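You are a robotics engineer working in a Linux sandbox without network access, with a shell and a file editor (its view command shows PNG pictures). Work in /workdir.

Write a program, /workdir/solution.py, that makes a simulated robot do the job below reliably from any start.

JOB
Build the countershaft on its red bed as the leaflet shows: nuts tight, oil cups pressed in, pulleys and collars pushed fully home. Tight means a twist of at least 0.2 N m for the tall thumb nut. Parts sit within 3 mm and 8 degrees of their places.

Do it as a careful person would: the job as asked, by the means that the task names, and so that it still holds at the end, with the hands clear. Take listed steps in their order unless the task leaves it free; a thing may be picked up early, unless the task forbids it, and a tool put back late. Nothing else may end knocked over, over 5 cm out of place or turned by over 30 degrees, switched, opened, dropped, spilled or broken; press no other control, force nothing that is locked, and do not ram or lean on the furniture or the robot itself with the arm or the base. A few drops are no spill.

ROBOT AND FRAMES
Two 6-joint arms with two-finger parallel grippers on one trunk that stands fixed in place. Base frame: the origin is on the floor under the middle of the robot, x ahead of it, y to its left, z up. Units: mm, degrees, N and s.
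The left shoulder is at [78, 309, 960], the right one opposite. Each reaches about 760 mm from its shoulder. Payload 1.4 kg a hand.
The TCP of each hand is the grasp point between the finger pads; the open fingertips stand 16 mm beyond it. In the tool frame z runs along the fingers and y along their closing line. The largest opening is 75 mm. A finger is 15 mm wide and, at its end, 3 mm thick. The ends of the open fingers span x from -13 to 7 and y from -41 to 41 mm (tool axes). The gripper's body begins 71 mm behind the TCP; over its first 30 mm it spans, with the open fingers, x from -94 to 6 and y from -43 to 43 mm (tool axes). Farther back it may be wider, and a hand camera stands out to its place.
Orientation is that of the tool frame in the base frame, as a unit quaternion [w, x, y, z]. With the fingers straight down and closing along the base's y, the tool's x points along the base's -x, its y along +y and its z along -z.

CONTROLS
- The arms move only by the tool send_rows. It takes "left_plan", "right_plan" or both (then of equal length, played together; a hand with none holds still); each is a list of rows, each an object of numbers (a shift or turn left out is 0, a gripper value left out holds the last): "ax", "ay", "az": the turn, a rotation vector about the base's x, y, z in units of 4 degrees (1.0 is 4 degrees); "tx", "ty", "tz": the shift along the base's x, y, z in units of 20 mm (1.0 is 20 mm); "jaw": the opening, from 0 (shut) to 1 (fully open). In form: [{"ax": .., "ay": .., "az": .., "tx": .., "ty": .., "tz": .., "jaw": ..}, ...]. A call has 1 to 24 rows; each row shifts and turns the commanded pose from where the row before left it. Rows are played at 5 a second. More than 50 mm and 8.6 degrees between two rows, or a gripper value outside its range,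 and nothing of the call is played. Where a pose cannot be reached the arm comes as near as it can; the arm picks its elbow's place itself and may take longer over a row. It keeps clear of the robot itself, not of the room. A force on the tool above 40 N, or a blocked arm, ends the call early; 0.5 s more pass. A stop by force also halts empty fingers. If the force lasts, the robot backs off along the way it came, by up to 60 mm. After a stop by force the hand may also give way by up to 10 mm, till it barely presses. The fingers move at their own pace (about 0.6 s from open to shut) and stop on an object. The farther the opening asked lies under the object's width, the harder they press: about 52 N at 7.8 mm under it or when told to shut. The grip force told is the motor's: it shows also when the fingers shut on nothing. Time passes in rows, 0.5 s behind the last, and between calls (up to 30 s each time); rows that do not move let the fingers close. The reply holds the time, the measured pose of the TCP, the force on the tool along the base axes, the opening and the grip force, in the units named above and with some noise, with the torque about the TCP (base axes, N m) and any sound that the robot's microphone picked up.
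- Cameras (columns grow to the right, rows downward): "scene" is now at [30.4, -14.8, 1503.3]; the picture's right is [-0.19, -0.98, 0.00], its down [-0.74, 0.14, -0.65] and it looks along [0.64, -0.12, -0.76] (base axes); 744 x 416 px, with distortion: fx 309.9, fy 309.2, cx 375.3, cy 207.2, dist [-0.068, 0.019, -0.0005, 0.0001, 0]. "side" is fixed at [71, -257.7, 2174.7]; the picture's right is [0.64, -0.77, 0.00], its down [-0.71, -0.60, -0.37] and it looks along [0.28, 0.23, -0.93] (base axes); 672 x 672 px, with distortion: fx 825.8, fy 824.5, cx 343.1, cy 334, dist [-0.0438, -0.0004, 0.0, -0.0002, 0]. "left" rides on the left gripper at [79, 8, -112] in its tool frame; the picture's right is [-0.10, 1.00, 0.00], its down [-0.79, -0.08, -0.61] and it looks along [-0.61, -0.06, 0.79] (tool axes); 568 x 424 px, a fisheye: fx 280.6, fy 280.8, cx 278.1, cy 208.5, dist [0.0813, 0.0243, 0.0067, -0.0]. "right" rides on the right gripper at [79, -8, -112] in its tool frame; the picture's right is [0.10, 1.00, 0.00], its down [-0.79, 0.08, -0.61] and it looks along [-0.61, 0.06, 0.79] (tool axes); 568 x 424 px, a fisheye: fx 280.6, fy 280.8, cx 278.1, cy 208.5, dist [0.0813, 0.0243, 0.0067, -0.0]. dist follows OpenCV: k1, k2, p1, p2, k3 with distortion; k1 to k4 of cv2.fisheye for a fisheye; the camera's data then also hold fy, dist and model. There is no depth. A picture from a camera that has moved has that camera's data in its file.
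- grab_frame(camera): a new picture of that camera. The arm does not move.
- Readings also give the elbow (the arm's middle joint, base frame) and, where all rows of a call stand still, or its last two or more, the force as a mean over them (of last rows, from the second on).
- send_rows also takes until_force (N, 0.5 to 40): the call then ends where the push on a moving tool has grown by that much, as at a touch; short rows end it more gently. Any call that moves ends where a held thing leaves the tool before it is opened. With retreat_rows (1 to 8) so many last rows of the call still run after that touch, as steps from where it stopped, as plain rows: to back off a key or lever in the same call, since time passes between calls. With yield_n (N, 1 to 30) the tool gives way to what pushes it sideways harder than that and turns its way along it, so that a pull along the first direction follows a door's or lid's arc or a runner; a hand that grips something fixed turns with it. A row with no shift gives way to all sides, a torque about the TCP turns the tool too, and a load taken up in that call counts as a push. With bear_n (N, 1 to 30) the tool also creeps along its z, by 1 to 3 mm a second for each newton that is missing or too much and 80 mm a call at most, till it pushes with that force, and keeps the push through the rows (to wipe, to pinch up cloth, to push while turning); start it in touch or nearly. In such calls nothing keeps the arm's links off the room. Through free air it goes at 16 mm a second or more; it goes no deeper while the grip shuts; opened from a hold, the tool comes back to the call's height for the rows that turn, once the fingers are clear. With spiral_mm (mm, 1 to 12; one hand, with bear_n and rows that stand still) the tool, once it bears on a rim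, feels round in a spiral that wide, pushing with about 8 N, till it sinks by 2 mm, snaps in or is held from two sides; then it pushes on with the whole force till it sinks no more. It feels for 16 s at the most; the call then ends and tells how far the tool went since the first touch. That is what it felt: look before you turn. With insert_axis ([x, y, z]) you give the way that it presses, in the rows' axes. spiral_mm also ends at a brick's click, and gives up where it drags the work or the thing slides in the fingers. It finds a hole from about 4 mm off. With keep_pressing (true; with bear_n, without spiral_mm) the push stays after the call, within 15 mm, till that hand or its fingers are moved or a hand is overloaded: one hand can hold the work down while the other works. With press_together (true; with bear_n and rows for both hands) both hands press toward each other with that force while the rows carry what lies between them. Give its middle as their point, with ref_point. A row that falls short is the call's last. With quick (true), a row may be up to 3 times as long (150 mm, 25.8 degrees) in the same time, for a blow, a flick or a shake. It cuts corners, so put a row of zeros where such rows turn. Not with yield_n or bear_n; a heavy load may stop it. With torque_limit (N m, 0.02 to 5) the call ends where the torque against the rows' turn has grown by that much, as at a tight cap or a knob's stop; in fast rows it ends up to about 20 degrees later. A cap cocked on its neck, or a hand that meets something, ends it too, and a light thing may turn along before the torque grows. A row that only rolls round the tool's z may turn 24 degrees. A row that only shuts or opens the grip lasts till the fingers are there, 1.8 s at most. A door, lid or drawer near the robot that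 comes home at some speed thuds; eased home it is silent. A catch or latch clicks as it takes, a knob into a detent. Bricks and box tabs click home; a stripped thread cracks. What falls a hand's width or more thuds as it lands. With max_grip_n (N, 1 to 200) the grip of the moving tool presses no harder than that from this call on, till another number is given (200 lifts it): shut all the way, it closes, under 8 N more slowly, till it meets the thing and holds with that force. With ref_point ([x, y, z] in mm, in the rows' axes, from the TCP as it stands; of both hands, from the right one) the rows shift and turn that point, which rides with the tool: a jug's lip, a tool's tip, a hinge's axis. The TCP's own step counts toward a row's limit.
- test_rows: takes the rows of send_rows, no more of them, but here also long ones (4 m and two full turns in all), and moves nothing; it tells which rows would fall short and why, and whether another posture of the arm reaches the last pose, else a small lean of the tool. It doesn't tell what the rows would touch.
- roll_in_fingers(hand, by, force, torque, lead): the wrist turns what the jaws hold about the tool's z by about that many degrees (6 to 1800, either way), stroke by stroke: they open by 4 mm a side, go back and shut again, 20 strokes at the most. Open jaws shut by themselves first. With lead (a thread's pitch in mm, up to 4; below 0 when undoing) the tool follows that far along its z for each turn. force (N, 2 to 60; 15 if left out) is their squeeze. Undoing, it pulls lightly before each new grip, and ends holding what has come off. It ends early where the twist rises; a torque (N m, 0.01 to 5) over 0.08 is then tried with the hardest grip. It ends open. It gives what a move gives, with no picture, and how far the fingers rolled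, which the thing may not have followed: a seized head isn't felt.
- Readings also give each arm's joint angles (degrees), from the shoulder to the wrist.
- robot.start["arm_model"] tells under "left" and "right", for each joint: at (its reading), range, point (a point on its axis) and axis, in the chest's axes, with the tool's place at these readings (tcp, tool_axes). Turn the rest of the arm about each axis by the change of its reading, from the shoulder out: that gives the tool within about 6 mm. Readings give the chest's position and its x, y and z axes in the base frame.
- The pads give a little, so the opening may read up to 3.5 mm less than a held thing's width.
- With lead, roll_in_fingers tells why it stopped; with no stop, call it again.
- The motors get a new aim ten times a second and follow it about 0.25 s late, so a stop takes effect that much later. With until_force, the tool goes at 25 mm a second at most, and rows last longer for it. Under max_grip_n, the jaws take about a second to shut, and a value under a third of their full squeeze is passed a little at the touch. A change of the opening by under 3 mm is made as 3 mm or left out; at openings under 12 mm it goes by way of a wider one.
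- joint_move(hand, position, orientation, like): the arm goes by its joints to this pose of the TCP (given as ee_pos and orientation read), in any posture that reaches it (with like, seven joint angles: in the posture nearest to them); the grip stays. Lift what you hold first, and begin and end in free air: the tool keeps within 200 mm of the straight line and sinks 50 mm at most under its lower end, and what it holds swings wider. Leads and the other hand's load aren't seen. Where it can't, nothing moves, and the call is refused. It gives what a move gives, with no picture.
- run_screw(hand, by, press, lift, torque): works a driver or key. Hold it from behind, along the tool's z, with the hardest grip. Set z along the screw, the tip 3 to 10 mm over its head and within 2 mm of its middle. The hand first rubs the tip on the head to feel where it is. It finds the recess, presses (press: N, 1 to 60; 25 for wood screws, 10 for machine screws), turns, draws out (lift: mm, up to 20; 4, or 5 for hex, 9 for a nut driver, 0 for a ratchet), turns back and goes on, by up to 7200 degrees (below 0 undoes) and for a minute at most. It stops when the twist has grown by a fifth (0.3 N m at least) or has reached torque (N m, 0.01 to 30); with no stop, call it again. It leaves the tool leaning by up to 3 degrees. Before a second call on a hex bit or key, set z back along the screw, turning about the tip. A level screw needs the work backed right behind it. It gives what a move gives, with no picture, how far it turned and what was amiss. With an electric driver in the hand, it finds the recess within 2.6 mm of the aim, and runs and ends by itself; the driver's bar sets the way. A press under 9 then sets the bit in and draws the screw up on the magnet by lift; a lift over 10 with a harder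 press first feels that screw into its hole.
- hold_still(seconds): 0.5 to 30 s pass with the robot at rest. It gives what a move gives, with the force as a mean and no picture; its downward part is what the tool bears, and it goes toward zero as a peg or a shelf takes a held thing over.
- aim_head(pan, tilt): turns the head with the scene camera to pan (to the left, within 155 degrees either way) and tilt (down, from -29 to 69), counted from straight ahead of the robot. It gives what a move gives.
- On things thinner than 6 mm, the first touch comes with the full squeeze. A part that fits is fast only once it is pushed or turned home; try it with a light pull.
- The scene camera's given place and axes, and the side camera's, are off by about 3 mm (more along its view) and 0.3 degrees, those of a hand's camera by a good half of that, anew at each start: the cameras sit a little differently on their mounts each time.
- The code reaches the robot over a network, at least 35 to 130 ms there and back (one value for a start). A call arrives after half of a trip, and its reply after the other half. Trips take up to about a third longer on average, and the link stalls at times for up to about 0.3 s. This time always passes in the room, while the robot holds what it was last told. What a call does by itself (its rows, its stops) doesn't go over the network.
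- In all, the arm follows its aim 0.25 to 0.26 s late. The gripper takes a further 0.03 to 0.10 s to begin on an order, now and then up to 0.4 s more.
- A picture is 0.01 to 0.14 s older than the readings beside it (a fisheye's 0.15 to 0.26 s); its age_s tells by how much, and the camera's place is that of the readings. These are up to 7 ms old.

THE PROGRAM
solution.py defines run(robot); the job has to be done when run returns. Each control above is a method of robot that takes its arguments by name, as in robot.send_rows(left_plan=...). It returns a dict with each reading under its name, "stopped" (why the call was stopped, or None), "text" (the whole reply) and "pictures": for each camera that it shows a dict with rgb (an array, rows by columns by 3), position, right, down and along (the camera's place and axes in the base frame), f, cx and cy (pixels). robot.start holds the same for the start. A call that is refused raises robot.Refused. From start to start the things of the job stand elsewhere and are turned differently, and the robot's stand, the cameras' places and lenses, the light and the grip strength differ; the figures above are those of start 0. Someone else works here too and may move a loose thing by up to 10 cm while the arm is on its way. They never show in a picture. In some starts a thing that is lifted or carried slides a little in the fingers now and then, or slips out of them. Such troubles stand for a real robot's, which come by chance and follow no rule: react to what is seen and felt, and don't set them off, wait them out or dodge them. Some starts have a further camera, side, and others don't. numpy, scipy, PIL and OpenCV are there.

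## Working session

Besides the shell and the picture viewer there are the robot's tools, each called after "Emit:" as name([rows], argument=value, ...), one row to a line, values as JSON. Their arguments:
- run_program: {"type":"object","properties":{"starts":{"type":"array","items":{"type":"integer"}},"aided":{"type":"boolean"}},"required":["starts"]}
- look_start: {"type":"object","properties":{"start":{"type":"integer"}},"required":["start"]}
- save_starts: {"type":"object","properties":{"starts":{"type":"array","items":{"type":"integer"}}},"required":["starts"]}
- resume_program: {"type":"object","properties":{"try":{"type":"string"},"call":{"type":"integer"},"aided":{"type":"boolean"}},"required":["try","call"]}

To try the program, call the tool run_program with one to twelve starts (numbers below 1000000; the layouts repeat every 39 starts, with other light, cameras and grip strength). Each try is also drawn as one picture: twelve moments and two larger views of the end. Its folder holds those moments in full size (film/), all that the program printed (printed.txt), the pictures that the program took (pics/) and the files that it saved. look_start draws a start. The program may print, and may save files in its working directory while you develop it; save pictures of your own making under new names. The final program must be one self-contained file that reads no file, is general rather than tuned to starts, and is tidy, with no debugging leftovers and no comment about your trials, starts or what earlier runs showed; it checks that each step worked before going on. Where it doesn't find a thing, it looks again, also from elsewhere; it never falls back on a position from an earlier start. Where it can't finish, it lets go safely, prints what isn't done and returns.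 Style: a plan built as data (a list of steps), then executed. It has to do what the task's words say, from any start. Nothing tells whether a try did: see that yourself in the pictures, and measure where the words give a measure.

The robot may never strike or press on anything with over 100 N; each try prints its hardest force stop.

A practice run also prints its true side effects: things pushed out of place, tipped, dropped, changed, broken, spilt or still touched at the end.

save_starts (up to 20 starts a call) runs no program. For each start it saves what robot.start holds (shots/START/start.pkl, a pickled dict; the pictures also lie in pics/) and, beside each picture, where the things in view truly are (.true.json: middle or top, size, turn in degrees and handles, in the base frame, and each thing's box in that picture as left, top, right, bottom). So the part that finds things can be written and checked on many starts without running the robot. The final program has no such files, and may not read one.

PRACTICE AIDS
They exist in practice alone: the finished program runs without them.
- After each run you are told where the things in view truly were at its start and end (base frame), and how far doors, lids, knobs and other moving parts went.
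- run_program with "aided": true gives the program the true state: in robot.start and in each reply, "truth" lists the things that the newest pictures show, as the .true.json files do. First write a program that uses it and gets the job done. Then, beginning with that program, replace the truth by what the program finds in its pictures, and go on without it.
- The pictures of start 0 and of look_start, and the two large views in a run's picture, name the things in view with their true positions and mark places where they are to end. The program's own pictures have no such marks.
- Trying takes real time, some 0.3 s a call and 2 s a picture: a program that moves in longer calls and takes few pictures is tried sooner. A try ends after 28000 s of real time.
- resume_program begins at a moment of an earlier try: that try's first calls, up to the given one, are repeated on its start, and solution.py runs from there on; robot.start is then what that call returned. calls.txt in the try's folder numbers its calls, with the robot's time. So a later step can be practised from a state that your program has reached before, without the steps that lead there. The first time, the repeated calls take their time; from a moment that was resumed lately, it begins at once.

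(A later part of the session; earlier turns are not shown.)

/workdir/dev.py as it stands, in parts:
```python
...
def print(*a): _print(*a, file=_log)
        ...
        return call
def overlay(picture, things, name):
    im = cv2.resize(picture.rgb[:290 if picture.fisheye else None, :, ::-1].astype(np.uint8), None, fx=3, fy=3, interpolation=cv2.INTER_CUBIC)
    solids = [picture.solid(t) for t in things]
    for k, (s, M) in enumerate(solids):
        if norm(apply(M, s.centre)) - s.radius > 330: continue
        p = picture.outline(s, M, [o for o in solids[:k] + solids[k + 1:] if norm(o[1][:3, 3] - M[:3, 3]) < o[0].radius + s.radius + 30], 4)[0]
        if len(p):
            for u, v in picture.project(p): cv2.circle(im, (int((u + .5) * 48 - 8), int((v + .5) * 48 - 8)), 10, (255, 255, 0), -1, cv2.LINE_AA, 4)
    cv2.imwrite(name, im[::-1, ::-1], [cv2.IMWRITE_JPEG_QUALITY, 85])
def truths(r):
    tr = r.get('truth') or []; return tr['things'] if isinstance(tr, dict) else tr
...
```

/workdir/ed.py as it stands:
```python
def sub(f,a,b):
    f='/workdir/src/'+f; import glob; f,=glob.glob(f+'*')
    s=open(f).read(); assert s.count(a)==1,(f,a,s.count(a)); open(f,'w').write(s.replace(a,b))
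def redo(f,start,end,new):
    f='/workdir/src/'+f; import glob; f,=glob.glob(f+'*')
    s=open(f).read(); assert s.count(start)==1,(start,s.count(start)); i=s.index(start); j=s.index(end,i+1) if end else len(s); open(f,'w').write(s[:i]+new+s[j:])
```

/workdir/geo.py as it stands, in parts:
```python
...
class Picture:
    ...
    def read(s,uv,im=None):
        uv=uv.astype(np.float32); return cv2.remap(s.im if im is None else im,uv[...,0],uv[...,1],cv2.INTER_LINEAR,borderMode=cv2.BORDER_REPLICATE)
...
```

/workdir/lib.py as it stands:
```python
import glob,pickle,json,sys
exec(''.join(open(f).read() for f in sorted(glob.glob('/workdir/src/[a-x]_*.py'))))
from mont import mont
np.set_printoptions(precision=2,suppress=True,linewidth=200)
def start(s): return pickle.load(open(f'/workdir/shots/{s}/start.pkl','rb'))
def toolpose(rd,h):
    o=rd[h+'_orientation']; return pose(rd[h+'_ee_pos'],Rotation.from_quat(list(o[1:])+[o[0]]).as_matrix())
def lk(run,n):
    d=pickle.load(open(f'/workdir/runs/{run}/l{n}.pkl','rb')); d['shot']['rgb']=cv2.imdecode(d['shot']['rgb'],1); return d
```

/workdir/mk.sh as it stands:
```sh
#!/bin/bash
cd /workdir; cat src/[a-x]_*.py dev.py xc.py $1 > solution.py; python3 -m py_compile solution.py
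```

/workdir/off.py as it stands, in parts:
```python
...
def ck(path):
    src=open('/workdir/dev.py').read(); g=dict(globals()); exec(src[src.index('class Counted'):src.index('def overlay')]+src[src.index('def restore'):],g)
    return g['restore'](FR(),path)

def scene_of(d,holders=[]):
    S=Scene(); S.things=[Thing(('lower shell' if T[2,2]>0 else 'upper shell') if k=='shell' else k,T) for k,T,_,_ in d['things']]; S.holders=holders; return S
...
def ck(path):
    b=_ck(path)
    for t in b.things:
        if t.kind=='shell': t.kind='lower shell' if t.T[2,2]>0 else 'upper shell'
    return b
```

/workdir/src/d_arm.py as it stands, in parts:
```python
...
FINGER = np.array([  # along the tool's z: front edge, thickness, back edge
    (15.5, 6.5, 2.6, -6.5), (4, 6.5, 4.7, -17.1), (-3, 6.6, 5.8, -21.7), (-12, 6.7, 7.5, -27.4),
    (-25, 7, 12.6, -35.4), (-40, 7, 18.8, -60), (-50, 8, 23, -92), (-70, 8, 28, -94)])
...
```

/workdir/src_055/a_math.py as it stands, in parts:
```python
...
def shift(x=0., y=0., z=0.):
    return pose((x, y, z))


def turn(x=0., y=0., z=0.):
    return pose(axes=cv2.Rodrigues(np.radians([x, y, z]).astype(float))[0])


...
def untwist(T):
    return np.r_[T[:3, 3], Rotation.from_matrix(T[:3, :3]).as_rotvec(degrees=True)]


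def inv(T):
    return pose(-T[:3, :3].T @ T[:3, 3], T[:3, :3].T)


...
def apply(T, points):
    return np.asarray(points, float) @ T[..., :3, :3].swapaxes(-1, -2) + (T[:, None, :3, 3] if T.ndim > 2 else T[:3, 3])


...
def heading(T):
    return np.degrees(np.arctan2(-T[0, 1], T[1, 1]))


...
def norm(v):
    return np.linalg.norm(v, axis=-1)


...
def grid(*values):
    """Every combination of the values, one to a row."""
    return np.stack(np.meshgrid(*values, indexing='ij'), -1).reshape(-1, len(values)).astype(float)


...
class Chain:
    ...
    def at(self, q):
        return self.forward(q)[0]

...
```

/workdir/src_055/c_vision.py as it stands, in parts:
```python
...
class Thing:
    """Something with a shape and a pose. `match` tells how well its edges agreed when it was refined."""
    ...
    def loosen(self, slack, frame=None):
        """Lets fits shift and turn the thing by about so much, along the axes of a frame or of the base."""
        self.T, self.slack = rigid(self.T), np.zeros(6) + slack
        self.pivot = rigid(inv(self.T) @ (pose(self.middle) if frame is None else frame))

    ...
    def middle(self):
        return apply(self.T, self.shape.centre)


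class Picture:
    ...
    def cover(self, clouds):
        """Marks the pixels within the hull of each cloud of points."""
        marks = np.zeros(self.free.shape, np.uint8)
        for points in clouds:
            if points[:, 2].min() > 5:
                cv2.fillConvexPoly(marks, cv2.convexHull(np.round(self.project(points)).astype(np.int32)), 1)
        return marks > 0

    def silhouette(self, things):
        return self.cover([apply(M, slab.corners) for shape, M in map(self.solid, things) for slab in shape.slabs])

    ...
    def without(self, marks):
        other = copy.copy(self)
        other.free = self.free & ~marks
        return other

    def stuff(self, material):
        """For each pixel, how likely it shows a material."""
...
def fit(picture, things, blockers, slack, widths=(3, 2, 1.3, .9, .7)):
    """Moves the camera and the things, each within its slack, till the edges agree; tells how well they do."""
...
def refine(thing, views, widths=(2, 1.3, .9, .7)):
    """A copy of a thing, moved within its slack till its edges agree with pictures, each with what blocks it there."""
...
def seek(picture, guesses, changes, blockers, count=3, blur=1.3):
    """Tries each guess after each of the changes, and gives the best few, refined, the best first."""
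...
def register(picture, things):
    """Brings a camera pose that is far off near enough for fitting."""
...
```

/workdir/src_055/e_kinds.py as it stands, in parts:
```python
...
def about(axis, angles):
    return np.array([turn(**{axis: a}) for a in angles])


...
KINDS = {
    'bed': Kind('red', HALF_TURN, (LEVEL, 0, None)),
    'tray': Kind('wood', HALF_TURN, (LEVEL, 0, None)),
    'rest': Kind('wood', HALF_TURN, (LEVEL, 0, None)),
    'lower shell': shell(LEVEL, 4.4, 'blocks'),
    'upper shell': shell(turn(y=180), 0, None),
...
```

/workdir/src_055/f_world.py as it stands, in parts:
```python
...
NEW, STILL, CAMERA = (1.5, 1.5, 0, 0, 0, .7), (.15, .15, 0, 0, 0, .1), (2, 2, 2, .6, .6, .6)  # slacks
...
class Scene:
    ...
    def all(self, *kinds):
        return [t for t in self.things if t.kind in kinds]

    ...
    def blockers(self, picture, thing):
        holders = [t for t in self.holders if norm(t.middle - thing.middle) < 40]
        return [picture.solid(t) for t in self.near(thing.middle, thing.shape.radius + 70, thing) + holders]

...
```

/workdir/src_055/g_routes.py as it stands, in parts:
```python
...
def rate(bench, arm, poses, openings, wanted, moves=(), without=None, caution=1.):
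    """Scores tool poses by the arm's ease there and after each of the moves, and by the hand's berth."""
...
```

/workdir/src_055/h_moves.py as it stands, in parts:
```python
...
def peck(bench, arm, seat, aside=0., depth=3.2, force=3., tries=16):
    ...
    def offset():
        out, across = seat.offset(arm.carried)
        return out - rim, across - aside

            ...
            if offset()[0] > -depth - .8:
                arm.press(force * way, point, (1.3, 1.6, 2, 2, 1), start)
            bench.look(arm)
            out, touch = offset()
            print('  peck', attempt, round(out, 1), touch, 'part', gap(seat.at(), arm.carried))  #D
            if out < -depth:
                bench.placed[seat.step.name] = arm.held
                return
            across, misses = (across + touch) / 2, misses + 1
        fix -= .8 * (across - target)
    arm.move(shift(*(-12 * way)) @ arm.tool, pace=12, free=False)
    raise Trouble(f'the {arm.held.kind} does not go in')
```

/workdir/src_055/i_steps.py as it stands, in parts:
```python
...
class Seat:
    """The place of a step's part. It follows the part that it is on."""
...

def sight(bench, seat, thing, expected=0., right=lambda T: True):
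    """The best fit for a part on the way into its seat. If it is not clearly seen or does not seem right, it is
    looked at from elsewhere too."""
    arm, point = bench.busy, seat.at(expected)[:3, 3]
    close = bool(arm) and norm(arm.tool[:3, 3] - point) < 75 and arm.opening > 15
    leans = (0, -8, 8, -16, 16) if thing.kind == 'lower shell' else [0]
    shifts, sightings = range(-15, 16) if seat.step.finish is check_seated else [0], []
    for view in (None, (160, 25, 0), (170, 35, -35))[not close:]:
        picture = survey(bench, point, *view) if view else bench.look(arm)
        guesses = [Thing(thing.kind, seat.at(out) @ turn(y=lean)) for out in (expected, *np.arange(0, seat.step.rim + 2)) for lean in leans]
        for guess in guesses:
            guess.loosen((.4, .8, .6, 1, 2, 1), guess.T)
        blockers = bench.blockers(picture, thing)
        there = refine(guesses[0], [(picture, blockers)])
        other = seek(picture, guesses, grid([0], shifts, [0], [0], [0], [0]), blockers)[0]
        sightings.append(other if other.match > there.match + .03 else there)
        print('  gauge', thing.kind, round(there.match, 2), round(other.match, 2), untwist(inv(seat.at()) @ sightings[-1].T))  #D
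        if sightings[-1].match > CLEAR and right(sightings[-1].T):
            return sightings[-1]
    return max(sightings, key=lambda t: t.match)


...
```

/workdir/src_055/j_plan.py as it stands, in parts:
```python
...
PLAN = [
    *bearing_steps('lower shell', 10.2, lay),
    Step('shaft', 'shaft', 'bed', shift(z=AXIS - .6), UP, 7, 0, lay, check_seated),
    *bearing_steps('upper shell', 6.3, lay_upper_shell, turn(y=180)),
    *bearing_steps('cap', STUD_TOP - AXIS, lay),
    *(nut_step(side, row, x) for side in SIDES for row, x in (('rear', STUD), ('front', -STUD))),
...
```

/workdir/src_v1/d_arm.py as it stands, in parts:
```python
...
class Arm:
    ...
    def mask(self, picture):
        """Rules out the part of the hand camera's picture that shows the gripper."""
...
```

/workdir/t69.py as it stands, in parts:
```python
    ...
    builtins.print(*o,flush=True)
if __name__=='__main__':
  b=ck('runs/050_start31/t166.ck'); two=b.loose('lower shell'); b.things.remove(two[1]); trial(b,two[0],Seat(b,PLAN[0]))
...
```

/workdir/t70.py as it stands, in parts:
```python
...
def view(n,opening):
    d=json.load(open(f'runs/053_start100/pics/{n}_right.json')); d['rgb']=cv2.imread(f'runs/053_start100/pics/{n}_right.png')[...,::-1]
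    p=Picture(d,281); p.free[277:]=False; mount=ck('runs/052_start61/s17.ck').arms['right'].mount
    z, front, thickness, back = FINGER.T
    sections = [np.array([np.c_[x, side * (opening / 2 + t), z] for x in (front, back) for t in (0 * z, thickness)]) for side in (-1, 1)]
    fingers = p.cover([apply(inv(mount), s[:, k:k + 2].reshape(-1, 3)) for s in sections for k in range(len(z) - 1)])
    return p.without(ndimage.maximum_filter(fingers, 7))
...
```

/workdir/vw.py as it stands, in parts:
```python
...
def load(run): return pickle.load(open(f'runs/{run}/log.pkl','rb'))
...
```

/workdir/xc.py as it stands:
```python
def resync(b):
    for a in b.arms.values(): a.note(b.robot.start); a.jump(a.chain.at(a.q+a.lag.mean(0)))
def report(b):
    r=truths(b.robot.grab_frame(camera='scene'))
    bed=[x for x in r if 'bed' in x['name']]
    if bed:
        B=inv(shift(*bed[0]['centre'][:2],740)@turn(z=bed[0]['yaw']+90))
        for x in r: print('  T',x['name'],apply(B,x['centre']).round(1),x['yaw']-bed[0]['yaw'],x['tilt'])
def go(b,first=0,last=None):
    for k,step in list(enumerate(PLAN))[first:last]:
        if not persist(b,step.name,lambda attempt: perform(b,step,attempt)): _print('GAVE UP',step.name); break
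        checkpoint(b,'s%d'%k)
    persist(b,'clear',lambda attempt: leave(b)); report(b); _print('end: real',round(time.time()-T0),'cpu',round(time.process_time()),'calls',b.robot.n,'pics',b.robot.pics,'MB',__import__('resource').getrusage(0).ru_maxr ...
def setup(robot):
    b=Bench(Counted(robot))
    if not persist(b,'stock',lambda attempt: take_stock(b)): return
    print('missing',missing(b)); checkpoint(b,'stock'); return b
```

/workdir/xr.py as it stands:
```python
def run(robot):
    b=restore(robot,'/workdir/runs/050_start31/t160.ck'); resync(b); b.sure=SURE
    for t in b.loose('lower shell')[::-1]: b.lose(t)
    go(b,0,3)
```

```bash
cd /workdir; python3 - <<'E'
import glob,json,re
f=sorted(glob.glob('runs/055_start3050/pics/*.png'),key=lambda s:int(re.findall(r'(\d+)_\w+.png',s)[0]))
k=[i for i,x in enumerate(f) if 'scene' in x]; print([f[i].split('/')[-1] for i in k])
k=[i for i in k if i>50][0]
for x in f[k-32:k+6]:
    d=json.load(open(x[:-3]+'json')); print(x.split('/')[-1][:-4],[round(v) for v in d['position']],end='; ')
E
```

```text
['000_scene.png', '004_scene.png', '1258_scene.png', '1322_scene.png', '1405_scene.png', '1475_scene.png', '1552_scene.png', '1622_scene.png', '1698_scene.png', '1774_scene.png', '1843_scene.png', '1914_scene.png', '1983_scene.png']
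1121_left [501, 355, 849]; 1125_left [500, 357, 847]; 1127_left [500, 357, 878]; 1129_left [491, 171, 886]; 1134_left [490, 150, 886]; 1140_left [489, 142, 887]; 1143_left [473, 147, 916]; 1146_left [563, 139, 961]; 1156_left [496, 176, 914]; 1157_left [496, 176, 914]; 1161_left [560, 127, 960]; 1174_left [497, 175, 914]; 1175_left [497, 175, 914]; 1178_right [468, -290, 900]; 1180_right [476, -287, 871]; 1183_right [478, -285, 869]; 1185_right [477, -285, 898]; 1187_right [478, -125, 886]; 1191_right [477, -97, 885]; 1194_right [460, -98, 913]; 1198_right [604, -294, 843]; 1207_right [478, -117, 916]; 1208_right [478, -117, 916]; 1211_right [605, -308, 842]; 1220_right [479, -116, 918]; 1221_right [479, -116, 918]; 1224_right [605, -307, 844]; 1233_right [477, -116, 917]; 1234_right [477, -116, 917]; 1237_right [602, -305, 843]; 1252_right [478, -117, 918]; 1253_right [478, -117, 918]; 1258_scene [27, 0, 1497]; 1261_right [492, -130, 903]; 1265_right [583, -153, 969]; 1275_right [476, -117, 915]; 1276_right [476, -117, 915]; 1280_right [604, -307, 844]; 
```

```bash
cd /workdir && cat > t74.py <<'E'
from off import *
exec(open('dev.py').read().split('def truths')[0].split('def overlay')[1].join(['def overlay','']))
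def view(run,n,opening):
    d=json.load(open(f'runs/{run}/pics/{n}.json')); d['rgb']=cv2.imread(f'runs/{run}/pics/{n}.png')[...,::-1]
    p=Picture(d,281); p.free[277:]=False; mount=B0.arms[n.split('_')[1]].mount
    z, front, thickness, back = FINGER.T
    sections = [np.array([np.c_[x, side * (opening / 2 + t), z] for x in (front, back) for t in (0 * z, thickness)]) for side in (-1, 1)]
    fingers = p.cover([apply(inv(mount), s[:, k:k + 2].reshape(-1, 3)) for s in sections for k in range(len(z) - 1)])
    return p.without(ndimage.maximum_filter(fingers, 15))
B0=ck('runs/052_start61/s17.ck')
def world(x,y,a):
    b=ck('runs/052_start61/s17.ck'); bed=b.placed['bed']
    B=shift(x,y,0)@turn(z=a+90); B[2,3]=bed.T[2,3]; bed.T=B; bed.loosen(STILL)
    for s in PLAN:
        t=b.placed[s.name]; t.T=Seat(b,s).at(); t.loosen(.1)
    b.things=list(b.placed.values()); b.holders=[]; return b
if __name__=='__main__':
  b=world(620,14,-91)
  for n in ('1194_right','1207_right','1221_right','1253_right','1261_right'):
    p=view('055_start3050',n,75 if n!='1194_right' else 18); register(p,[copy.copy(t) for t in b.things])
    for i in range(3): m=fit(p,[copy.copy(t) for t in b.things],[],CAMERA)
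    sh=b.placed['shaft']; T0=sh.T; res=[]
    for y0 in (-1.2,0,1.2):
        sh.T=T0@shift(y=y0); sh.loosen((.1,1,.1,.05,0,.05),sh.T); cs=[copy.copy(t) for t in b.things]; q=copy.copy(p)
        fit(q,cs,[],CAMERA); res.append((inv(cs[0].T)@cs[b.things.index(sh)].T)[1,3])
    sh.T=T0; sh.loosen(.1); seat=Seat(b,PLAN[-1]); thing=b.placed['right collar']; bl=b.blockers(p,thing); o=[]
    for out in (0,2,4,6,8,10):
        g=Thing('collar',seat.at(out)); g.loosen((.4,.8,.6,1,2,1),g.T); r=refine(g,[(p,bl)]); o.append('%.2f@%.1f'%(r.match,seat.offset(r.T)[0]))
    print(n,round(m,2),np.array(res),o); overlay(p,b.things,f'v/{n}.jpg')
  cv2.imwrite('v/m.jpg',np.hstack([cv2.imread(f'v/{n}_right.jpg')[100:870,250:1150] for n in (1207,1253)]))
E
python3 t74.py
```

```text
1194_right 0.58 [-1.66 -1.49 -1.51] ['0.34@-0.1', '0.31@0.4', '0.34@3.3', '0.65@8.1', '0.66@8.1', '0.67@8.2']
1207_right 0.59 [-1.27 -0.7  -0.64] ['0.49@-0.4', '0.47@-0.2', '0.31@3.3', '0.26@5.1', '0.30@8.8', '0.33@10.2']
1221_right 0.62 [-0.92 -0.75 -0.71] ['0.54@-0.6', '0.54@-0.4', '0.33@3.9', '0.27@5.8', '0.31@8.7', '0.27@10.0']
1253_right 0.6 [-0.96 -0.84 -0.73] ['0.50@-0.5', '0.49@-0.4', '0.29@3.9', '0.23@6.2', '0.29@8.7', '0.26@9.8']
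1261_right 0.27 [-0.47 -0.15  0.05] ['0.28@1.2', '0.32@1.5', '0.20@4.4', '0.19@5.6', '0.20@8.9', '0.22@9.8']
```

View /workdir/v/m.jpg

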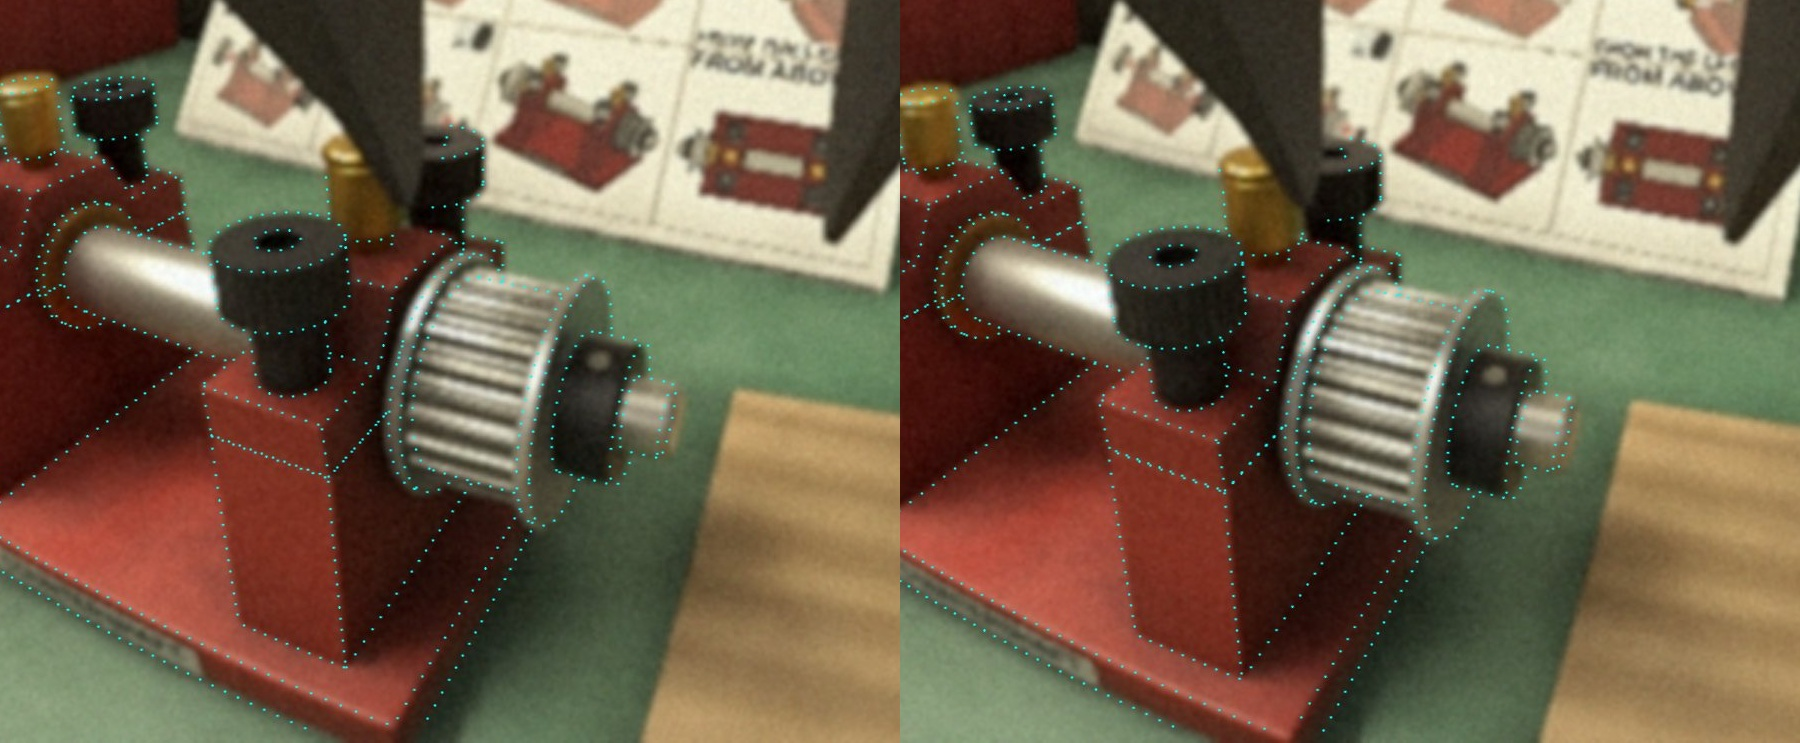

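```bash
cd /workdir && cat > t75.py <<'E'
from t74 import *
import re
def replay(run,bedpose,first,count,y0):
    b=world(*bedpose); F=ck('runs/054_start130/s17.ck'); b.things+=F.all('tray','rest'); b.holders=F.holders
    b.all('rest')[0].T=shift(480,30,b.all('rest')[0].T[2,3])@turn(z=round(heading(b.all('rest')[0].T)/90)*90)
    f=sorted(glob.glob(f'runs/{run}/pics/*_right.png'),key=lambda s:int(re.findall(r'(\d+)_\w+.png',s)[0])); f=[x.split('/')[-1][:-4] for x in f]; f=f[f.index(first):][:count]
    sh=b.placed['shaft']; bed=b.placed['bed']; sh.T=sh.T@shift(y=y0); seat=Seat(b,PLAN[-1]); thing=b.placed['right collar']; prev=None
    for n in f:
        pos=np.array(json.load(open(f'runs/{run}/pics/{n}.json'))['position']); axial=pos[0]>520
        p=view(run,n,19 if axial else 75); register(p,[copy.copy(t) for t in b.things]); fit(p,[copy.copy(t) for t in b.things],[],CAMERA)
        second=prev is not None and norm(pos-prev)<1; prev=pos
        if not axial and not second: thing.T=seat.at(); sh.loosen((.1,1,.1,.05,0,.05),sh.T)
        cs=[copy.copy(t) for t in b.things]; m=fit(p,cs,[],CAMERA)
        if m>.45:
            for t,c in zip(b.things,cs): t.T=c.T
        along=(inv(bed.T)@sh.T)[1,3]; sh.T=sh.T@shift(y=np.clip(along,-1.2,1.2)-along); sh.loosen(.1)
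        if second:
            gs=[Thing('collar',seat.at(o)) for o in (0,*np.arange(0,seat.step.rim+2))]
            for g in gs: g.loosen((.4,.8,.6,1,2,1),g.T)
            bl=b.blockers(p,thing); a=refine(gs[0],[(p,bl)]); o=seek(p,gs,grid([0],[0],[0],[0],[0],[0]),bl)[0]
            print(n,'m%.2f shaft %.1f there %.2f@%.1f other %.2f@%.1f'%(m,along,a.match,seat.offset(a.T)[0],o.match,seat.offset(o.T)[0]),bed.middle[:2],np.array([(inv(bed.T)@b.placed[k].T)[1,3] for k in('right cap','right flanged pulley')]))
            thing.T=(o if o.match>a.match+.03 else a).T; thing.loosen(.1)
replay('055_start3050',(620,14,-91),'1198_right',12,1.2)
replay('055_start3050',(620,14,-91),'1198_right',12,-1.2)
E
python3 t75.py; grep -h "gauge collar" runs/05[024]_start*/log.txt | awk '{print}' | sed 's/[][]/ /g' | awk '$6<4{printf "%s ",$6}' | tr ' ' '\n' | sort -n | tr '\n' ' '; sed -n '143,200p' src/b_shapes.py
```

```text
1208_right m0.59 shaft -0.7 there 0.46@-1.2 other 0.57@18.8 [620.57  14.06] [-55.1  -87.98]
1221_right m0.60 shaft -1.1 there 0.48@-1.7 other 0.59@18.3 [620.57  14.05] [-55.1  -88.03]
1234_right m0.58 shaft -1.0 there 0.53@-1.4 other 0.57@18.8 [620.42  13.87] [-54.95 -88.  ]
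1253_right m0.60 shaft -1.2 there 0.44@-1.5 other 0.60@18.6 [620.52  14.07] [-55.17 -88.15]
1208_right m0.57 shaft -0.8 there 0.52@-1.4 other 0.59@18.8 [620.27  13.74] [-54.85 -87.91]
1221_right m0.59 shaft -0.9 there 0.54@-1.5 other 0.60@18.6 [620.25  13.8 ] [-54.92 -87.96]
1234_right m0.58 shaft -0.9 there 0.55@-1.3 other 0.57@19.0 [620.04  13.54] [-54.72 -87.88]
1253_right m0.59 shaft -0.9 there 0.49@-1.3 other 0.60@19.0 [620.07  13.71] [-54.93 -88.06]
-2.52 -2.46 -2.18 -1.95 -1.93 -1.62 -1.54 -1.51 -1.49 -1.42 -1.28 -1.27 -1.27 -1.25 -1.24 -1.2 -1.18 -0.97 -0.97 -0.91 -0.78 -0.75 -0.75 -0.73 -0.57 -0.57 -0.57 -0.52 -0.51 -0.43 -0.43 -0.4 -0.39 -0.34 -0.3 -0.29 -0.27 -0.26 -0.21 -0.21 -0.2 -0.2 -0.18 -0.17 -0.17 -0.17 -0.16 -0.14 -0.11 -0.1 -0.09 -0.04 -0.04 -0.02 -0.01 0.07 0.08 0.09 0.16 0.22 0.27 0.3 0.34 0.51 0.6 0.76 0.79 BENCH, BENCH_EDGE = 740., 365.
PEDESTAL, AXIS, STUD, STUD_TOP = 55., 66., 30., 92.
EAR, CAP_TOP, NUT_TOP = 12., 26., 29.1
SHOULDER, SHAFT_END = 73.4, 124.


def bed_slabs():
    side = np.vstack([[(-45.9, 15.5), (45.9, 15.5), (41.25, 65.9)], arc(14.2, 0, -180, 17, (0, 65.9)), [(-41.25, 65.9)]])
    slabs = [block(-54.4, 54.4, -84.7, 84.7, 15.5)]
    for y in (-PEDESTAL, PEDESTAL):
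        slabs.append(Slab('y', y - 13.95, y + 13.95, side))
        for x in (-STUD, STUD):
            slabs += lathe('z', [(AXIS, 3.7), (91.2, 3.7)], centre=(x, y), rims=(True, False), matt=.12)
            slabs += lathe('z', [(91.2, 3), (91.9, 3)], centre=(x, y), rims=(False, True))
    return slabs


def cap_slabs():
    right = [(41, 0), (41, EAR), (20.5, EAR), (13.25, 25.9)]
    side = np.vstack([right, [(-x, z) for x, z in right[::-1]], arc(14.4, 180, 0, 17)])
    holes = [(-STUD, EAR, 4.4), (STUD, EAR, 4.4), (0, 25.9, 3.15)]
    return [Slab('y', -13.95, 13.95, side)] + [
        Slab('z', z - .01, z, circle(r, (x, 0)), rims=(False, True)) for x, z, r in holes]


def shell_slabs():
    def half(outer, inner):
        return np.vstack([arc(outer, 0, -180, 19), arc(inner, -180, 0, 19)])
    return [Slab('y', -17.4, -14.55, half(17.5, 10.2), rims=(True, False)),
            Slab('y', -14.55, 14.55, half(13.9, 10.2), rims=(False, False), matt=.5),
            Slab('y', 14.55, 17.4, half(17.5, 10.2), rims=(False, True))] + [
        Slab('y', y - .005, y + .005, half(17.5, 13.9), rims=(True, False)) for y in (-14.55, 14.55)]


SHAPES = {kind: Shape(slabs) for kind, slabs in {
    'bed': bed_slabs(),
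    'cap': cap_slabs(),
    'lower shell': shell_slabs(),
    'upper shell': shell_slabs(),
    'shaft': wheel([(36.35, 12), (36.35, 9.85), (73.3, 9.85), (73.3, 7.85), (123, 7.85)], matt=.15),
    'nut': lathe('z', [(0, 7.2), (17.1, 7.2), (17.1, 12.3), (NUT_TOP, 12.3)], 4.3),
    'oil cup': lathe('z', [(0, 3), (6.7, 3), (6.7, 5), (12.5, 5), (12.5, 7.95), (26.8, 8.05)], rims=(True, False), matt=.5)
    + lathe('z', [(26.8, 8.5), (29.6, 8.5)], rims=(False, False), matt=.5)
    + lathe('z', [(29.6, 8.5), (30.6, 7.6)], rims=(False, True), matt=.5),
    'spacer': wheel([(4.7, 12.95)], 8.1),
    'collar': wheel([(6, 15.2)], 8.2),
    'vee pulley': wheel([(3.15, 19.25), (6.45, 28.75), (9.75, 28.75)], 8.3),
    'flanged pulley': wheel([(12.2, 21.7), (12.2, 26.65), (14.7, 26.65)], 10),
    'blocks': [block(6 * a, 14 * a, -10, 10, 11) for a in (-1, 1)],
    'peg': lathe('z', [(0, 3.5), (8, 3.5)]),
    'socket': lathe('z', [(0, 8), (8, 8)]),
    'chocks': [block(-15, 15, -9, 9, 5.4)],
    'tray': [block(-139.65, 139.65, -104.55, 104.55, 11.5)],
    'rest': [block(-29.6, 29.6, -99.55, 99.55, 11.4)] + [
        block(4.6 * a, 15.8 * a, 50.3 * b, 62.9 * b, 26.6) for a in (-1, 1) for b in (-1, 1)],
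}.items()}
```

```bash
cd /workdir && grep -n "def stuff" -A22 src/c_vision.py | cut -d- -f2-; grep -n "def silhouette" -A5 src/c_vision.py | cut -d- -f2-; sed -n '/^def seek/,/^def register/p' src/c_vision.py; cat > t76.py <<'E'
from t74 import *
import re
def share(p,t):
    own=p.silhouette([t])&p.free
    return p.stuff(KINDS[t.kind].material)[own].sum()/(own.sum()+1)
def cands(b,p,seat,thing,expected=0):
    leans = (0, -8, 8, -16, 16) if thing.kind == 'lower shell' else [0]
    shifts=range(-15, 16) if seat.step.finish is check_seated else [0]
    gs=[Thing(thing.kind, seat.at(out) @ turn(y=lean)) for out in (expected, *np.arange(0, seat.step.rim + 2)) for lean in leans]
    for g in gs: g.loosen((.4,.8,.6,1,2,1),g.T)
    bl=b.blockers(p,thing); return [refine(gs[0],[(p,bl)])]+list(seek(p,gs,grid([0],shifts,[0],[0],[0],[0]),bl))
if __name__=='__main__':
  for run,pos,ns in (('055_start3050',(620,14,-91),('1208_right','1253_right')),('053_start100',(634,41,-109),('1711_right','1728_right'))):
    b=world(*pos); seat=Seat(b,PLAN[-1])
    for n in ns:
        p=view(run,n,75); register(p,[copy.copy(t) for t in b.things]); fit(p,[copy.copy(t) for t in b.things],[],CAMERA)
        print(n,['%.2f c%.2f@%.1f'%(t.match,share(p,t),seat.offset(t.T)[0]) for t in cands(b,p,seat,b.placed['right collar'])])
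E
python3 t76.py
```

```text
112:    def stuff(self, material):
        """For each pixel, how likely it shows a material."""
        if material not in self.maps:
            looks = np.log(cv2.GaussianBlur(self.rgb, (0, 0), .8) + 8) @ [[1, 0, 1 / 3], [-1, 1, 1 / 3], [0, -1, 1 / 3]]
            top = self.spots(grid(range(400, 800, 6), range(-450, 500, 6), [BENCH]))
            top = looks[top][self.free[top]]
            looks -= np.median(top[top[:, 0] <= np.percentile(top[:, 0], 20)], 0)
            odds = {name: (1 + (((looks - mean) / spread) ** 2).sum(2) / 6) ** -4.5 / np.prod(spread)
                    for name, (mean, spread) in MATERIALS.items()}
            total = sum(odds.values()) + 1
            self.maps.update({name: (o / total).astype(np.float32) for name, o in odds.items()})
        return self.maps[material]

    def edges(self, blur):
        """For eight directions, how clearly the colour steps that way."""
        if blur not in self.maps:
            gx, gy = (cv2.Sobel(self.light, cv2.CV_32F, k, 1 - k) / 8 for k in (1, 0))
            maps = np.array([((gx * np.cos(a) + gy * np.sin(a)) ** 2).sum(2) for a in np.arange(8) * np.pi / 8], np.float32)
            self.maps[blur] = np.array([cv2.GaussianBlur(m, (0, 0), blur) for m in (maps - maps.mean(0)) / (maps.mean(0) + 30)])
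        return self.maps[blur]

    def across(self, points, tangents):
        """Pixels of edge points, the edge's normal there, and pixels for a mm of shift."""
92:    def silhouette(self, things):
        return self.cover([apply(M, slab.corners) for shape, M in map(self.solid, things) for slab in shape.slabs])

    def overlap(self, thing, shifts, colour, clear):
        """How well a thing covers a patch of colour after each of some shifts. Only the clear pixels count."""
        pixels = self.project(apply(inv(self.T), thing.middle + np.vstack([shifts, [0, 0, 0]])))
def seek(picture, guesses, changes, blockers, count=3, blur=1.3):
    """Tries each guess after each of the changes, and gives the best few, refined, the best first."""
    tries = []
    for guess in guesses:
        shape, M = picture.solid(guess)
        scores = picture.scan(*picture.outline(shape, M, blockers, 4)[:2], M @ guess.pivot, changes, blur)
        tries.append((scores.max(), guess.after(changes[scores.argmax()])))
    best = [refine(thing, [(picture, blockers)]) for _, thing in sorted(tries, key=lambda t: -t[0])[:count]]
    return sorted(best, key=lambda t: -t.match)


def register(picture, things):
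1208_right ['0.52 c0.70@-0.4', '0.58 c0.01@19.9', '0.52 c0.70@-0.4', '0.52 c0.70@-0.4']
1253_right ['0.50 c0.69@-0.5', '0.60 c0.02@19.9', '0.50 c0.69@-0.5', '0.50 c0.69@-0.5']
1711_right ['0.67 c0.69@-0.6', '0.67 c0.69@-0.6', '0.67 c0.69@-0.6', '0.66 c0.69@-0.4']
1728_right ['0.63 c0.68@-0.6', '0.63 c0.68@-0.6', '0.63 c0.68@-0.6', '0.61 c0.68@-0.4']
```

```bash
cd /workdir && cat > t77.py <<'E'
from t76 import *
import collections
S=collections.defaultdict(list)
for r in sorted(glob.glob('runs/05[24]_start*'))[int(sys.argv[1])::2]:
    b=ck(r+'/s17.ck'); step=None; count=0
    for l in open(r+'/log.txt'):
        m=re.match(r'  look (\d+) ',l)
        if m: n=int(m.group(1))
        if l.startswith('== '): step=next((s for s in PLAN if l[3:].startswith(s.name)),step)
        if l.startswith('  gauge'):
            count+=1
            if step.kind=='nut' and count%3: continue
            p,_,d=pic(r[5:],n); sc=scene_of(d); seat=Seat(b,step); th=min(sc.all(step.kind),key=lambda t:norm(t.T[:3,3]-seat.at()[:3,3]),default=None)
            if th is None or norm(th.T[:3,3]-seat.at()[:3,3])>45: th=Thing(step.kind,seat.at())
            cs=cands(sc,p,seat,th); sh=[share(p,t) for t in cs]; k=1 if cs[1].match>cs[0].match+.03 else 0
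            if cs[k].match>.42: S[step.kind].append((sh[k],sh[k]/(max(sh)+1e-6)))
            if sh[k]<.7*max(sh) and cs[k].match>.42: print(r[5:],n,step.name,['%.2f c%.2f@%.1f'%(t.match,s,seat.offset(t.T)[0]) for t,s in zip(cs,sh)])
for k,v in S.items(): v=np.array(v); print(k,len(v),np.percentile(v[:,0],[0,10,50]),v[:,1].min().round(2))
E
(python3 t77.py 0 > v/a.txt 2>&1 &  python3 t77.py 1 > v/b.txt 2>&1; wait); cat v/a.txt v/b.txt
```

```text
lower shell 19 [0.07 0.15 0.26] 0.82
shaft 8 [0.72 0.72 0.74] 1.0
upper shell 16 [0.49 0.5  0.58] 0.99
cap 16 [0.78 0.8  0.83] 0.99
nut 94 [0.25 0.45 0.74] 0.99
oil cup 16 [0.39 0.41 0.51] 0.99
spacer 24 [0.01 0.26 0.49] 0.93
vee pulley 50 [0.65 0.73 0.84] 0.99
flanged pulley 16 [0.61 0.67 0.78] 0.99
collar 42 [0.47 0.5  0.67] 0.99
052_start39 201 right collar ['0.52 c0.71@-1.0', '0.62 c0.11@10.3', '0.61 c0.11@10.3', '0.60 c0.11@10.4']
052_start39 204 right collar ['0.54 c0.70@-0.8', '0.63 c0.11@10.5', '0.63 c0.11@10.5', '0.54 c0.70@-0.8']
lower shell 16 [0.14 0.15 0.24] 0.87
shaft 8 [0.67 0.69 0.75] 0.99
upper shell 19 [0.47 0.48 0.6 ] 0.98
cap 16 [0.76 0.81 0.83] 0.99
nut 96 [0.23 0.53 0.75] 0.96
oil cup 16 [0.33 0.39 0.54] 0.99
spacer 31 [0.   0.12 0.49] 0.94
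vee pulley 23 [0.45 0.58 0.81] 1.0
flanged pulley 19 [0.65 0.68 0.77] 1.0
collar 39 [0.11 0.47 0.65] 0.15
```

```bash
cd /workdir && python3 - <<'E'
from ed import *
sub('i', """        other = seek(picture, guesses, grid([0], shifts, [0], [0], [0], [0]), blockers)[0]
        sightings.append(other if other.match > there.match + .03 else there)
        print('  gauge', thing.kind, round(there.match, 2), round(other.match, 2), untwist(inv(seat.at()) @ sightings[-1].T))  #D
""", """        fits = [there] + seek(picture, guesses, grid([0], shifts, [0], [0], [0], [0]), blockers)
        sightings.append(max(rightly_coloured(picture, fits), key=lambda t: t.match + .03 * (t is there)))
        print('  gauge', thing.kind, round(there.match, 2), round(fits[1].match, 2), untwist(inv(seat.at()) @ sightings[-1].T))  #D
""")
sub('i', """def sight(bench, seat, thing""", '''def rightly_coloured(picture, fits):
    """Those fits of a part that show about as much of its colour as any. A shadow can have the right edges too."""
    colour = picture.stuff(KINDS[fits[0].kind].material)
    masks = [picture.silhouette([t]) & picture.free for t in fits]
    shares = [colour[mask].sum() / (mask.sum() + 1) for mask in masks]
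    return [t for t, share in zip(fits, shares) if share > max(shares) - .25]


def sight(bench, seat, thing''')
import glob,re
for r in sorted(glob.glob('runs/05[024]_start*')):
    cur=None; out=[]
    for l in open(r+'/log.txt'):
        if l.startswith('== '):
            cur=None
            if 'collar' in l: cur=[]; out.append(cur)
        if cur is not None:
            if l.startswith('    held'): tilt=l.split()[-1]
            if l.startswith('  peck'): cur.append(l.split()[2]) ; cur[0:0]=['t'+tilt] if len(cur)==1 else []
    print(r[-3:],' | '.join(' '.join(c[:9]) for c in out))
E
```

```text
t27 t4 -15.3 | t8 -17.7
t28 t4 -15.3 | t7 -15.9
t29 t12 -15.5 | t3 -15.6
t31 
t32 t6 -15.5 | t6 -11.7
t34 t2 -15.5 | t3 -16.9
t35 t3 -14.7 | t8 -17.2
t36 t2 -16.2 | t2 -14.9
t38 t2 -15.4 | t2 -15.8
t39 t3 -15.2 | t2 -17.0
t41 t5 -15.6 | t7 -15.3
t44 t17 -15.5 | t7 -12.4
t46 t12 -15.0 | t2 -0.8 -0.9 -0.9 -12.9
t50 t9 -16.1 | t2 -16.3
t53 t2 -15.3 | t2 -15.3
t61 t8 -16.4 | t10 -3.1 -3.2 -3.2 -3.3 -3.2 -3.1 -1.0 -3.1 |  | t17 -15.1
100 t9 -2.2 -2.2 -2.0 -2.0 -2.0 -1.9 | t13 -15.9 | t8 -3.4 -4.2 -5.5
124 t8 -15.6 | t12 -12.0
127 t2 -14.4 | t8 -14.7
130 t5 -14.2 | t7 -14.5
133 t12 -14.9 | t22 -17.1
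136 t2 -15.0 | t9 -12.8
140 t2 -15.3 | t9 -17.6
143 t13 -14.9 | t6 -16.4
```

```bash
cd /workdir && grep -n "^inv\|^def inv\|^def about" -A3 src/a_math.py; python3 - <<'E'
from ed import *
sub('h', """            across, misses = (across + touch) / 2, misses + 1
""", """            across, misses = (across + touch) / 2, misses + 1
            if misses % 3 == 2 and seat.base.kind == 'shaft':  # a ring that catches may go on when it is turned a little
                grips = arm.grip @ about('y', [6, -6])
                arm.grip = grips[rate(bench, arm, seat.at(seat.step.rest + 1.5) @ inv(grips), arm.opening, 0).argmax()]
""")
E
cat res.sh; ./res.sh 054_start100 s15 16 17
```

```text
56:def inv(T):
57-    return pose(-T[:3, :3].T @ T[:3, 3], T[:3, :3].T)
58-
59-
#!/bin/bash
# res.sh RUN CK first last [tries]
cd /workdir; cat > xr.py <<F
def run(robot):
    b=restore(robot,'/workdir/runs/$1/$2.ck'); resync(b)
    global TRIES; TRIES=${5:-4}
    go(b,$3,$4)
F
./mk.sh xr.py; grep "CHECKPOINT $2 " runs/$1/log.txt
CHECKPOINT s15 call 1099 clock 2180.6 real 3635
```

```bash
cd /workdir && grep -h "^def about" -A5 src/*.py; python3 - <<'E'
from ed import *
sub('h', """                grips = arm.grip @ about('y', [6, -6])
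                arm.grip = grips[rate(bench, arm, seat.at(seat.step.rest + 1.5) @ inv(grips), arm.opening, 0).argmax()]
""", """                holds = about('y', (6, -6)) @ inv(arm.grip)
                arm.grip = inv(holds[rate(bench, arm, seat.at(seat.step.rest + 1.5) @ holds, arm.opening, 0).argmax()])
""")
E
./res.sh 054_start100 s15 16 17; grep -n "def go" -A12 xc.py
```

```text
def about(axis, angles):
    return np.array([turn(**{axis: a}) for a in angles])


def pinch(point, axes, short=0.):
    """The tool's pose with its fingertips so far short of a point."""
CHECKPOINT s15 call 1099 clock 2180.6 real 3635
9:def go(b,first=0,last=None):
10-    for k,step in list(enumerate(PLAN))[first:last]:
11-        if not persist(b,step.name,lambda attempt: perform(b,step,attempt)): _print('GAVE UP',step.name); break
12-        checkpoint(b,'s%d'%k)
13-    persist(b,'clear',lambda attempt: leave(b)); report(b); _print('end: real',round(time.time()-T0),'cpu',round(time.process_time()),'calls',b.robot.n,'pics',b.robot.pics,'MB',__import__('resource').getrusage(0).ru_maxrss//1000)
14-def setup(robot):
15-    b=Bench(Counted(robot))
16-    if not persist(b,'stock',lambda attempt: take_stock(b)): return
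17-    print('missing',missing(b)); checkpoint(b,'stock'); return b
```

Emit:
resume_program(try="054_start100", call=1099, aided=true)

```text
start 100: the program ran to its end; ended at 2292 s after 66 calls; force stops 0; side effects: none; picture: runs/056_start100/film.png
truly, at the start (base frame, mm): countershaft bed middle [634.0, 41.0, 786.0], turned -109.0 degrees; bearing shell middle [469.0, 208.0, 765.0], turned -89.0 degrees; bearing shell middle [534.0, 209.0, 761.0], turned -89.0 degrees; bearing cap middle [619.0, 211.0, 765.0], turned -89.0 degrees; bearing shell middle [469.0, -151.0, 765.0], turned -90.0 degrees; bearing shell middle [534.0, -151.0, 761.0], turned -90.0 degrees; bearing cap middle [619.0, -151.0, 765.0], turned -90.0 degrees; stepped countershaft middle [480.0, 30.0, 774.0], turned -90.0 degrees; brass spacer ring middle [466.0, 344.0, 765.0], turned -89.0 degrees; vee pulley middle [552.0, 346.0, 781.0], turned -89.0 degrees; black stop collar middle [637.0, 347.0, 767.0], turned -89.0 degrees; flanged belt pulley middle [504.0, -287.0, 779.0], turned -90.0 degrees; black stop collar middle [605.0, -287.0, 767.0], turned -90.0 degrees; tall thumb nut middle [468.0, 276.0, 766.0], turned -89.0 degrees; tall thumb nut middle [533.0, 277.0, 766.0], turned -89.0 degrees; oil cup middle [618.0, 279.0, 769.0], turned -89.0 degrees
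truly, at the end (base frame, mm): countershaft bed middle [634.0, 41.0, 786.0], turned -109.0 degrees; bearing shell middle [653.0, 92.0, 797.0], turned -109.0 degrees; bearing shell middle [650.0, 93.0, 814.0], turned -109.0 degrees; bearing cap middle [651.0, 93.0, 819.0], turned -109.0 degrees; bearing shell middle [617.0, -12.0, 797.0], turned -109.0 degrees; bearing shell middle [614.0, -11.0, 814.0], turned -109.0 degrees; bearing cap middle [616.0, -11.0, 819.0], turned -109.0 degrees; stepped countershaft middle [633.0, 40.0, 805.0], turned -109.0 degrees; brass spacer ring middle [659.0, 114.0, 805.0], turned -109.0 degrees; vee pulley middle [664.0, 128.0, 805.0], turned -109.0 degrees; black stop collar middle [669.0, 143.0, 805.0], turned -109.0 degrees; flanged belt pulley middle [605.0, -43.0, 805.0], turned -109.0 degrees; black stop collar middle [605.0, -287.0, 767.0], turned -90.0 degrees; tall thumb nut middle [623.0, 102.0, 832.0], turned -110.0 degrees; tall thumb nut middle [680.0, 83.0, 832.0], turned -108.0 degrees; oil cup middle [651.0, 93.0, 841.0], turned -93.0 degrees
end: real 3565 cpu 14 calls 1165 pics 183 MB 306
```

```bash
cd /workdir; grep -E "peck|==|collar:|slid|held|gauge" runs/056_start100/log.txt | cut -c1-120 | awk '/held/{t=$NF; next} {print $0, "t" t}'
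```

```text
== left collar left score -5.2 [635.26 354.51 767.02] z [ 0.5   0.01 -0.87] [ 0.61 -0.2  -0.77] stop None c 1101 t 2182. t
  peck 3 -16.5 [ 0.92 -0.3  -0.39] part [ 2.21  3.63 -0.39 -0.9   0.18 -1.07] t9
  slid 0.0 [  0.97 -16.46  -0.39  -0.91  -0.11  -1.07] [ 0.57 -1.2  -0.31  0.26 -1.96  0.6 ] t9
  gauge collar 0.26 0.81 [ 0.04  7.57 -0.    0.03 -0.4  -0.73] t9
  gauge collar 0.66 0.67 [ 0.04 -0.38 -0.28 -0.08  0.29 -0.18] t9
  gauge collar 0.66 0.66 [ 0.01 -0.39 -0.3  -0.12  0.21 -0.23] t9
```

```bash
cd /workdir && ./res.sh 054_start100 s15 16 17 2 && cat >> solution.py <<'E'
_peck = peck; _n = [0]
def peck(bench, arm, seat, aside=0., **k):
    _n[0] += 1
    return _peck(bench, arm, seat, np.array([0, 0, 3.6]) * (_n[0] == 1), **k)
E
```

```text
CHECKPOINT s15 call 1099 clock 2180.6 real 3635
```

Emit:
resume_program(try="054_start100", call=1099, aided=true)

```text
start 100: the program ran to its end; ended at 2466 s after 178 calls; force stops 0; side effects: none; picture: runs/057_start100/film.png
truly, at the start (base frame, mm): countershaft bed middle [634.0, 41.0, 786.0], turned -109.0 degrees; bearing shell middle [469.0, 208.0, 765.0], turned -89.0 degrees; bearing shell middle [534.0, 209.0, 761.0], turned -89.0 degrees; bearing cap middle [619.0, 211.0, 765.0], turned -89.0 degrees; bearing shell middle [469.0, -151.0, 765.0], turned -90.0 degrees; bearing shell middle [534.0, -151.0, 761.0], turned -90.0 degrees; bearing cap middle [619.0, -151.0, 765.0], turned -90.0 degrees; stepped countershaft middle [480.0, 30.0, 774.0], turned -90.0 degrees; brass spacer ring middle [466.0, 344.0, 765.0], turned -89.0 degrees; vee pulley middle [552.0, 346.0, 781.0], turned -89.0 degrees; black stop collar middle [637.0, 347.0, 767.0], turned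 -89.0 degrees; flanged belt pulley middle [504.0, -287.0, 779.0], turned -90.0 degrees; black stop collar middle [605.0, -287.0, 767.0], turned -90.0 degrees; tall thumb nut middle [468.0, 276.0, 766.0], turned -89.0 degrees; tall thumb nut middle [533.0, 277.0, 766.0], turned -89.0 degrees; oil cup middle [618.0, 279.0, 769.0], turned -89.0 degrees
truly, at the end (base frame, mm): countershaft bed middle [634.0, 41.0, 786.0], turned -109.0 degrees; bearing shell middle [652.0, 92.0, 797.0], turned -109.0 degrees; bearing shell middle [650.0, 93.0, 814.0], turned -109.0 degrees; bearing cap middle [651.0, 93.0, 819.0], turned -109.0 degrees; bearing shell middle [617.0, -12.0, 797.0], turned -109.0 degrees; bearing shell middle [614.0, -11.0, 814.0], turned -109.0 degrees; bearing cap middle [616.0, -11.0, 819.0], turned -109.0 degrees; stepped countershaft middle [633.0, 40.0, 805.0], turned -109.0 degrees; brass spacer ring middle [659.0, 114.0, 805.0], turned -109.0 degrees; vee pulley middle [664.0, 128.0, 805.0], turned -109.0 degrees; black stop collar middle [669.0, 143.0, 805.0], turned -109.0 degrees; flanged belt pulley middle [605.0, -43.0, 805.0], turned -109.0 degrees; black stop collar middle [605.0, -287.0, 767.0], turned -90.0 degrees; tall thumb nut middle [623.0, 102.0, 832.0], turned -110.0 degrees; tall thumb nut middle [680.0, 83.0, 832.0], turned -108.0 degrees; oil cup middle [651.0, 93.0, 841.0], turned -93.0 degrees
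TROUBLE left collar c 1205 look 193 the collar does not go in
end: real 675 cpu 37 calls 1277 pics 208 MB 306
```

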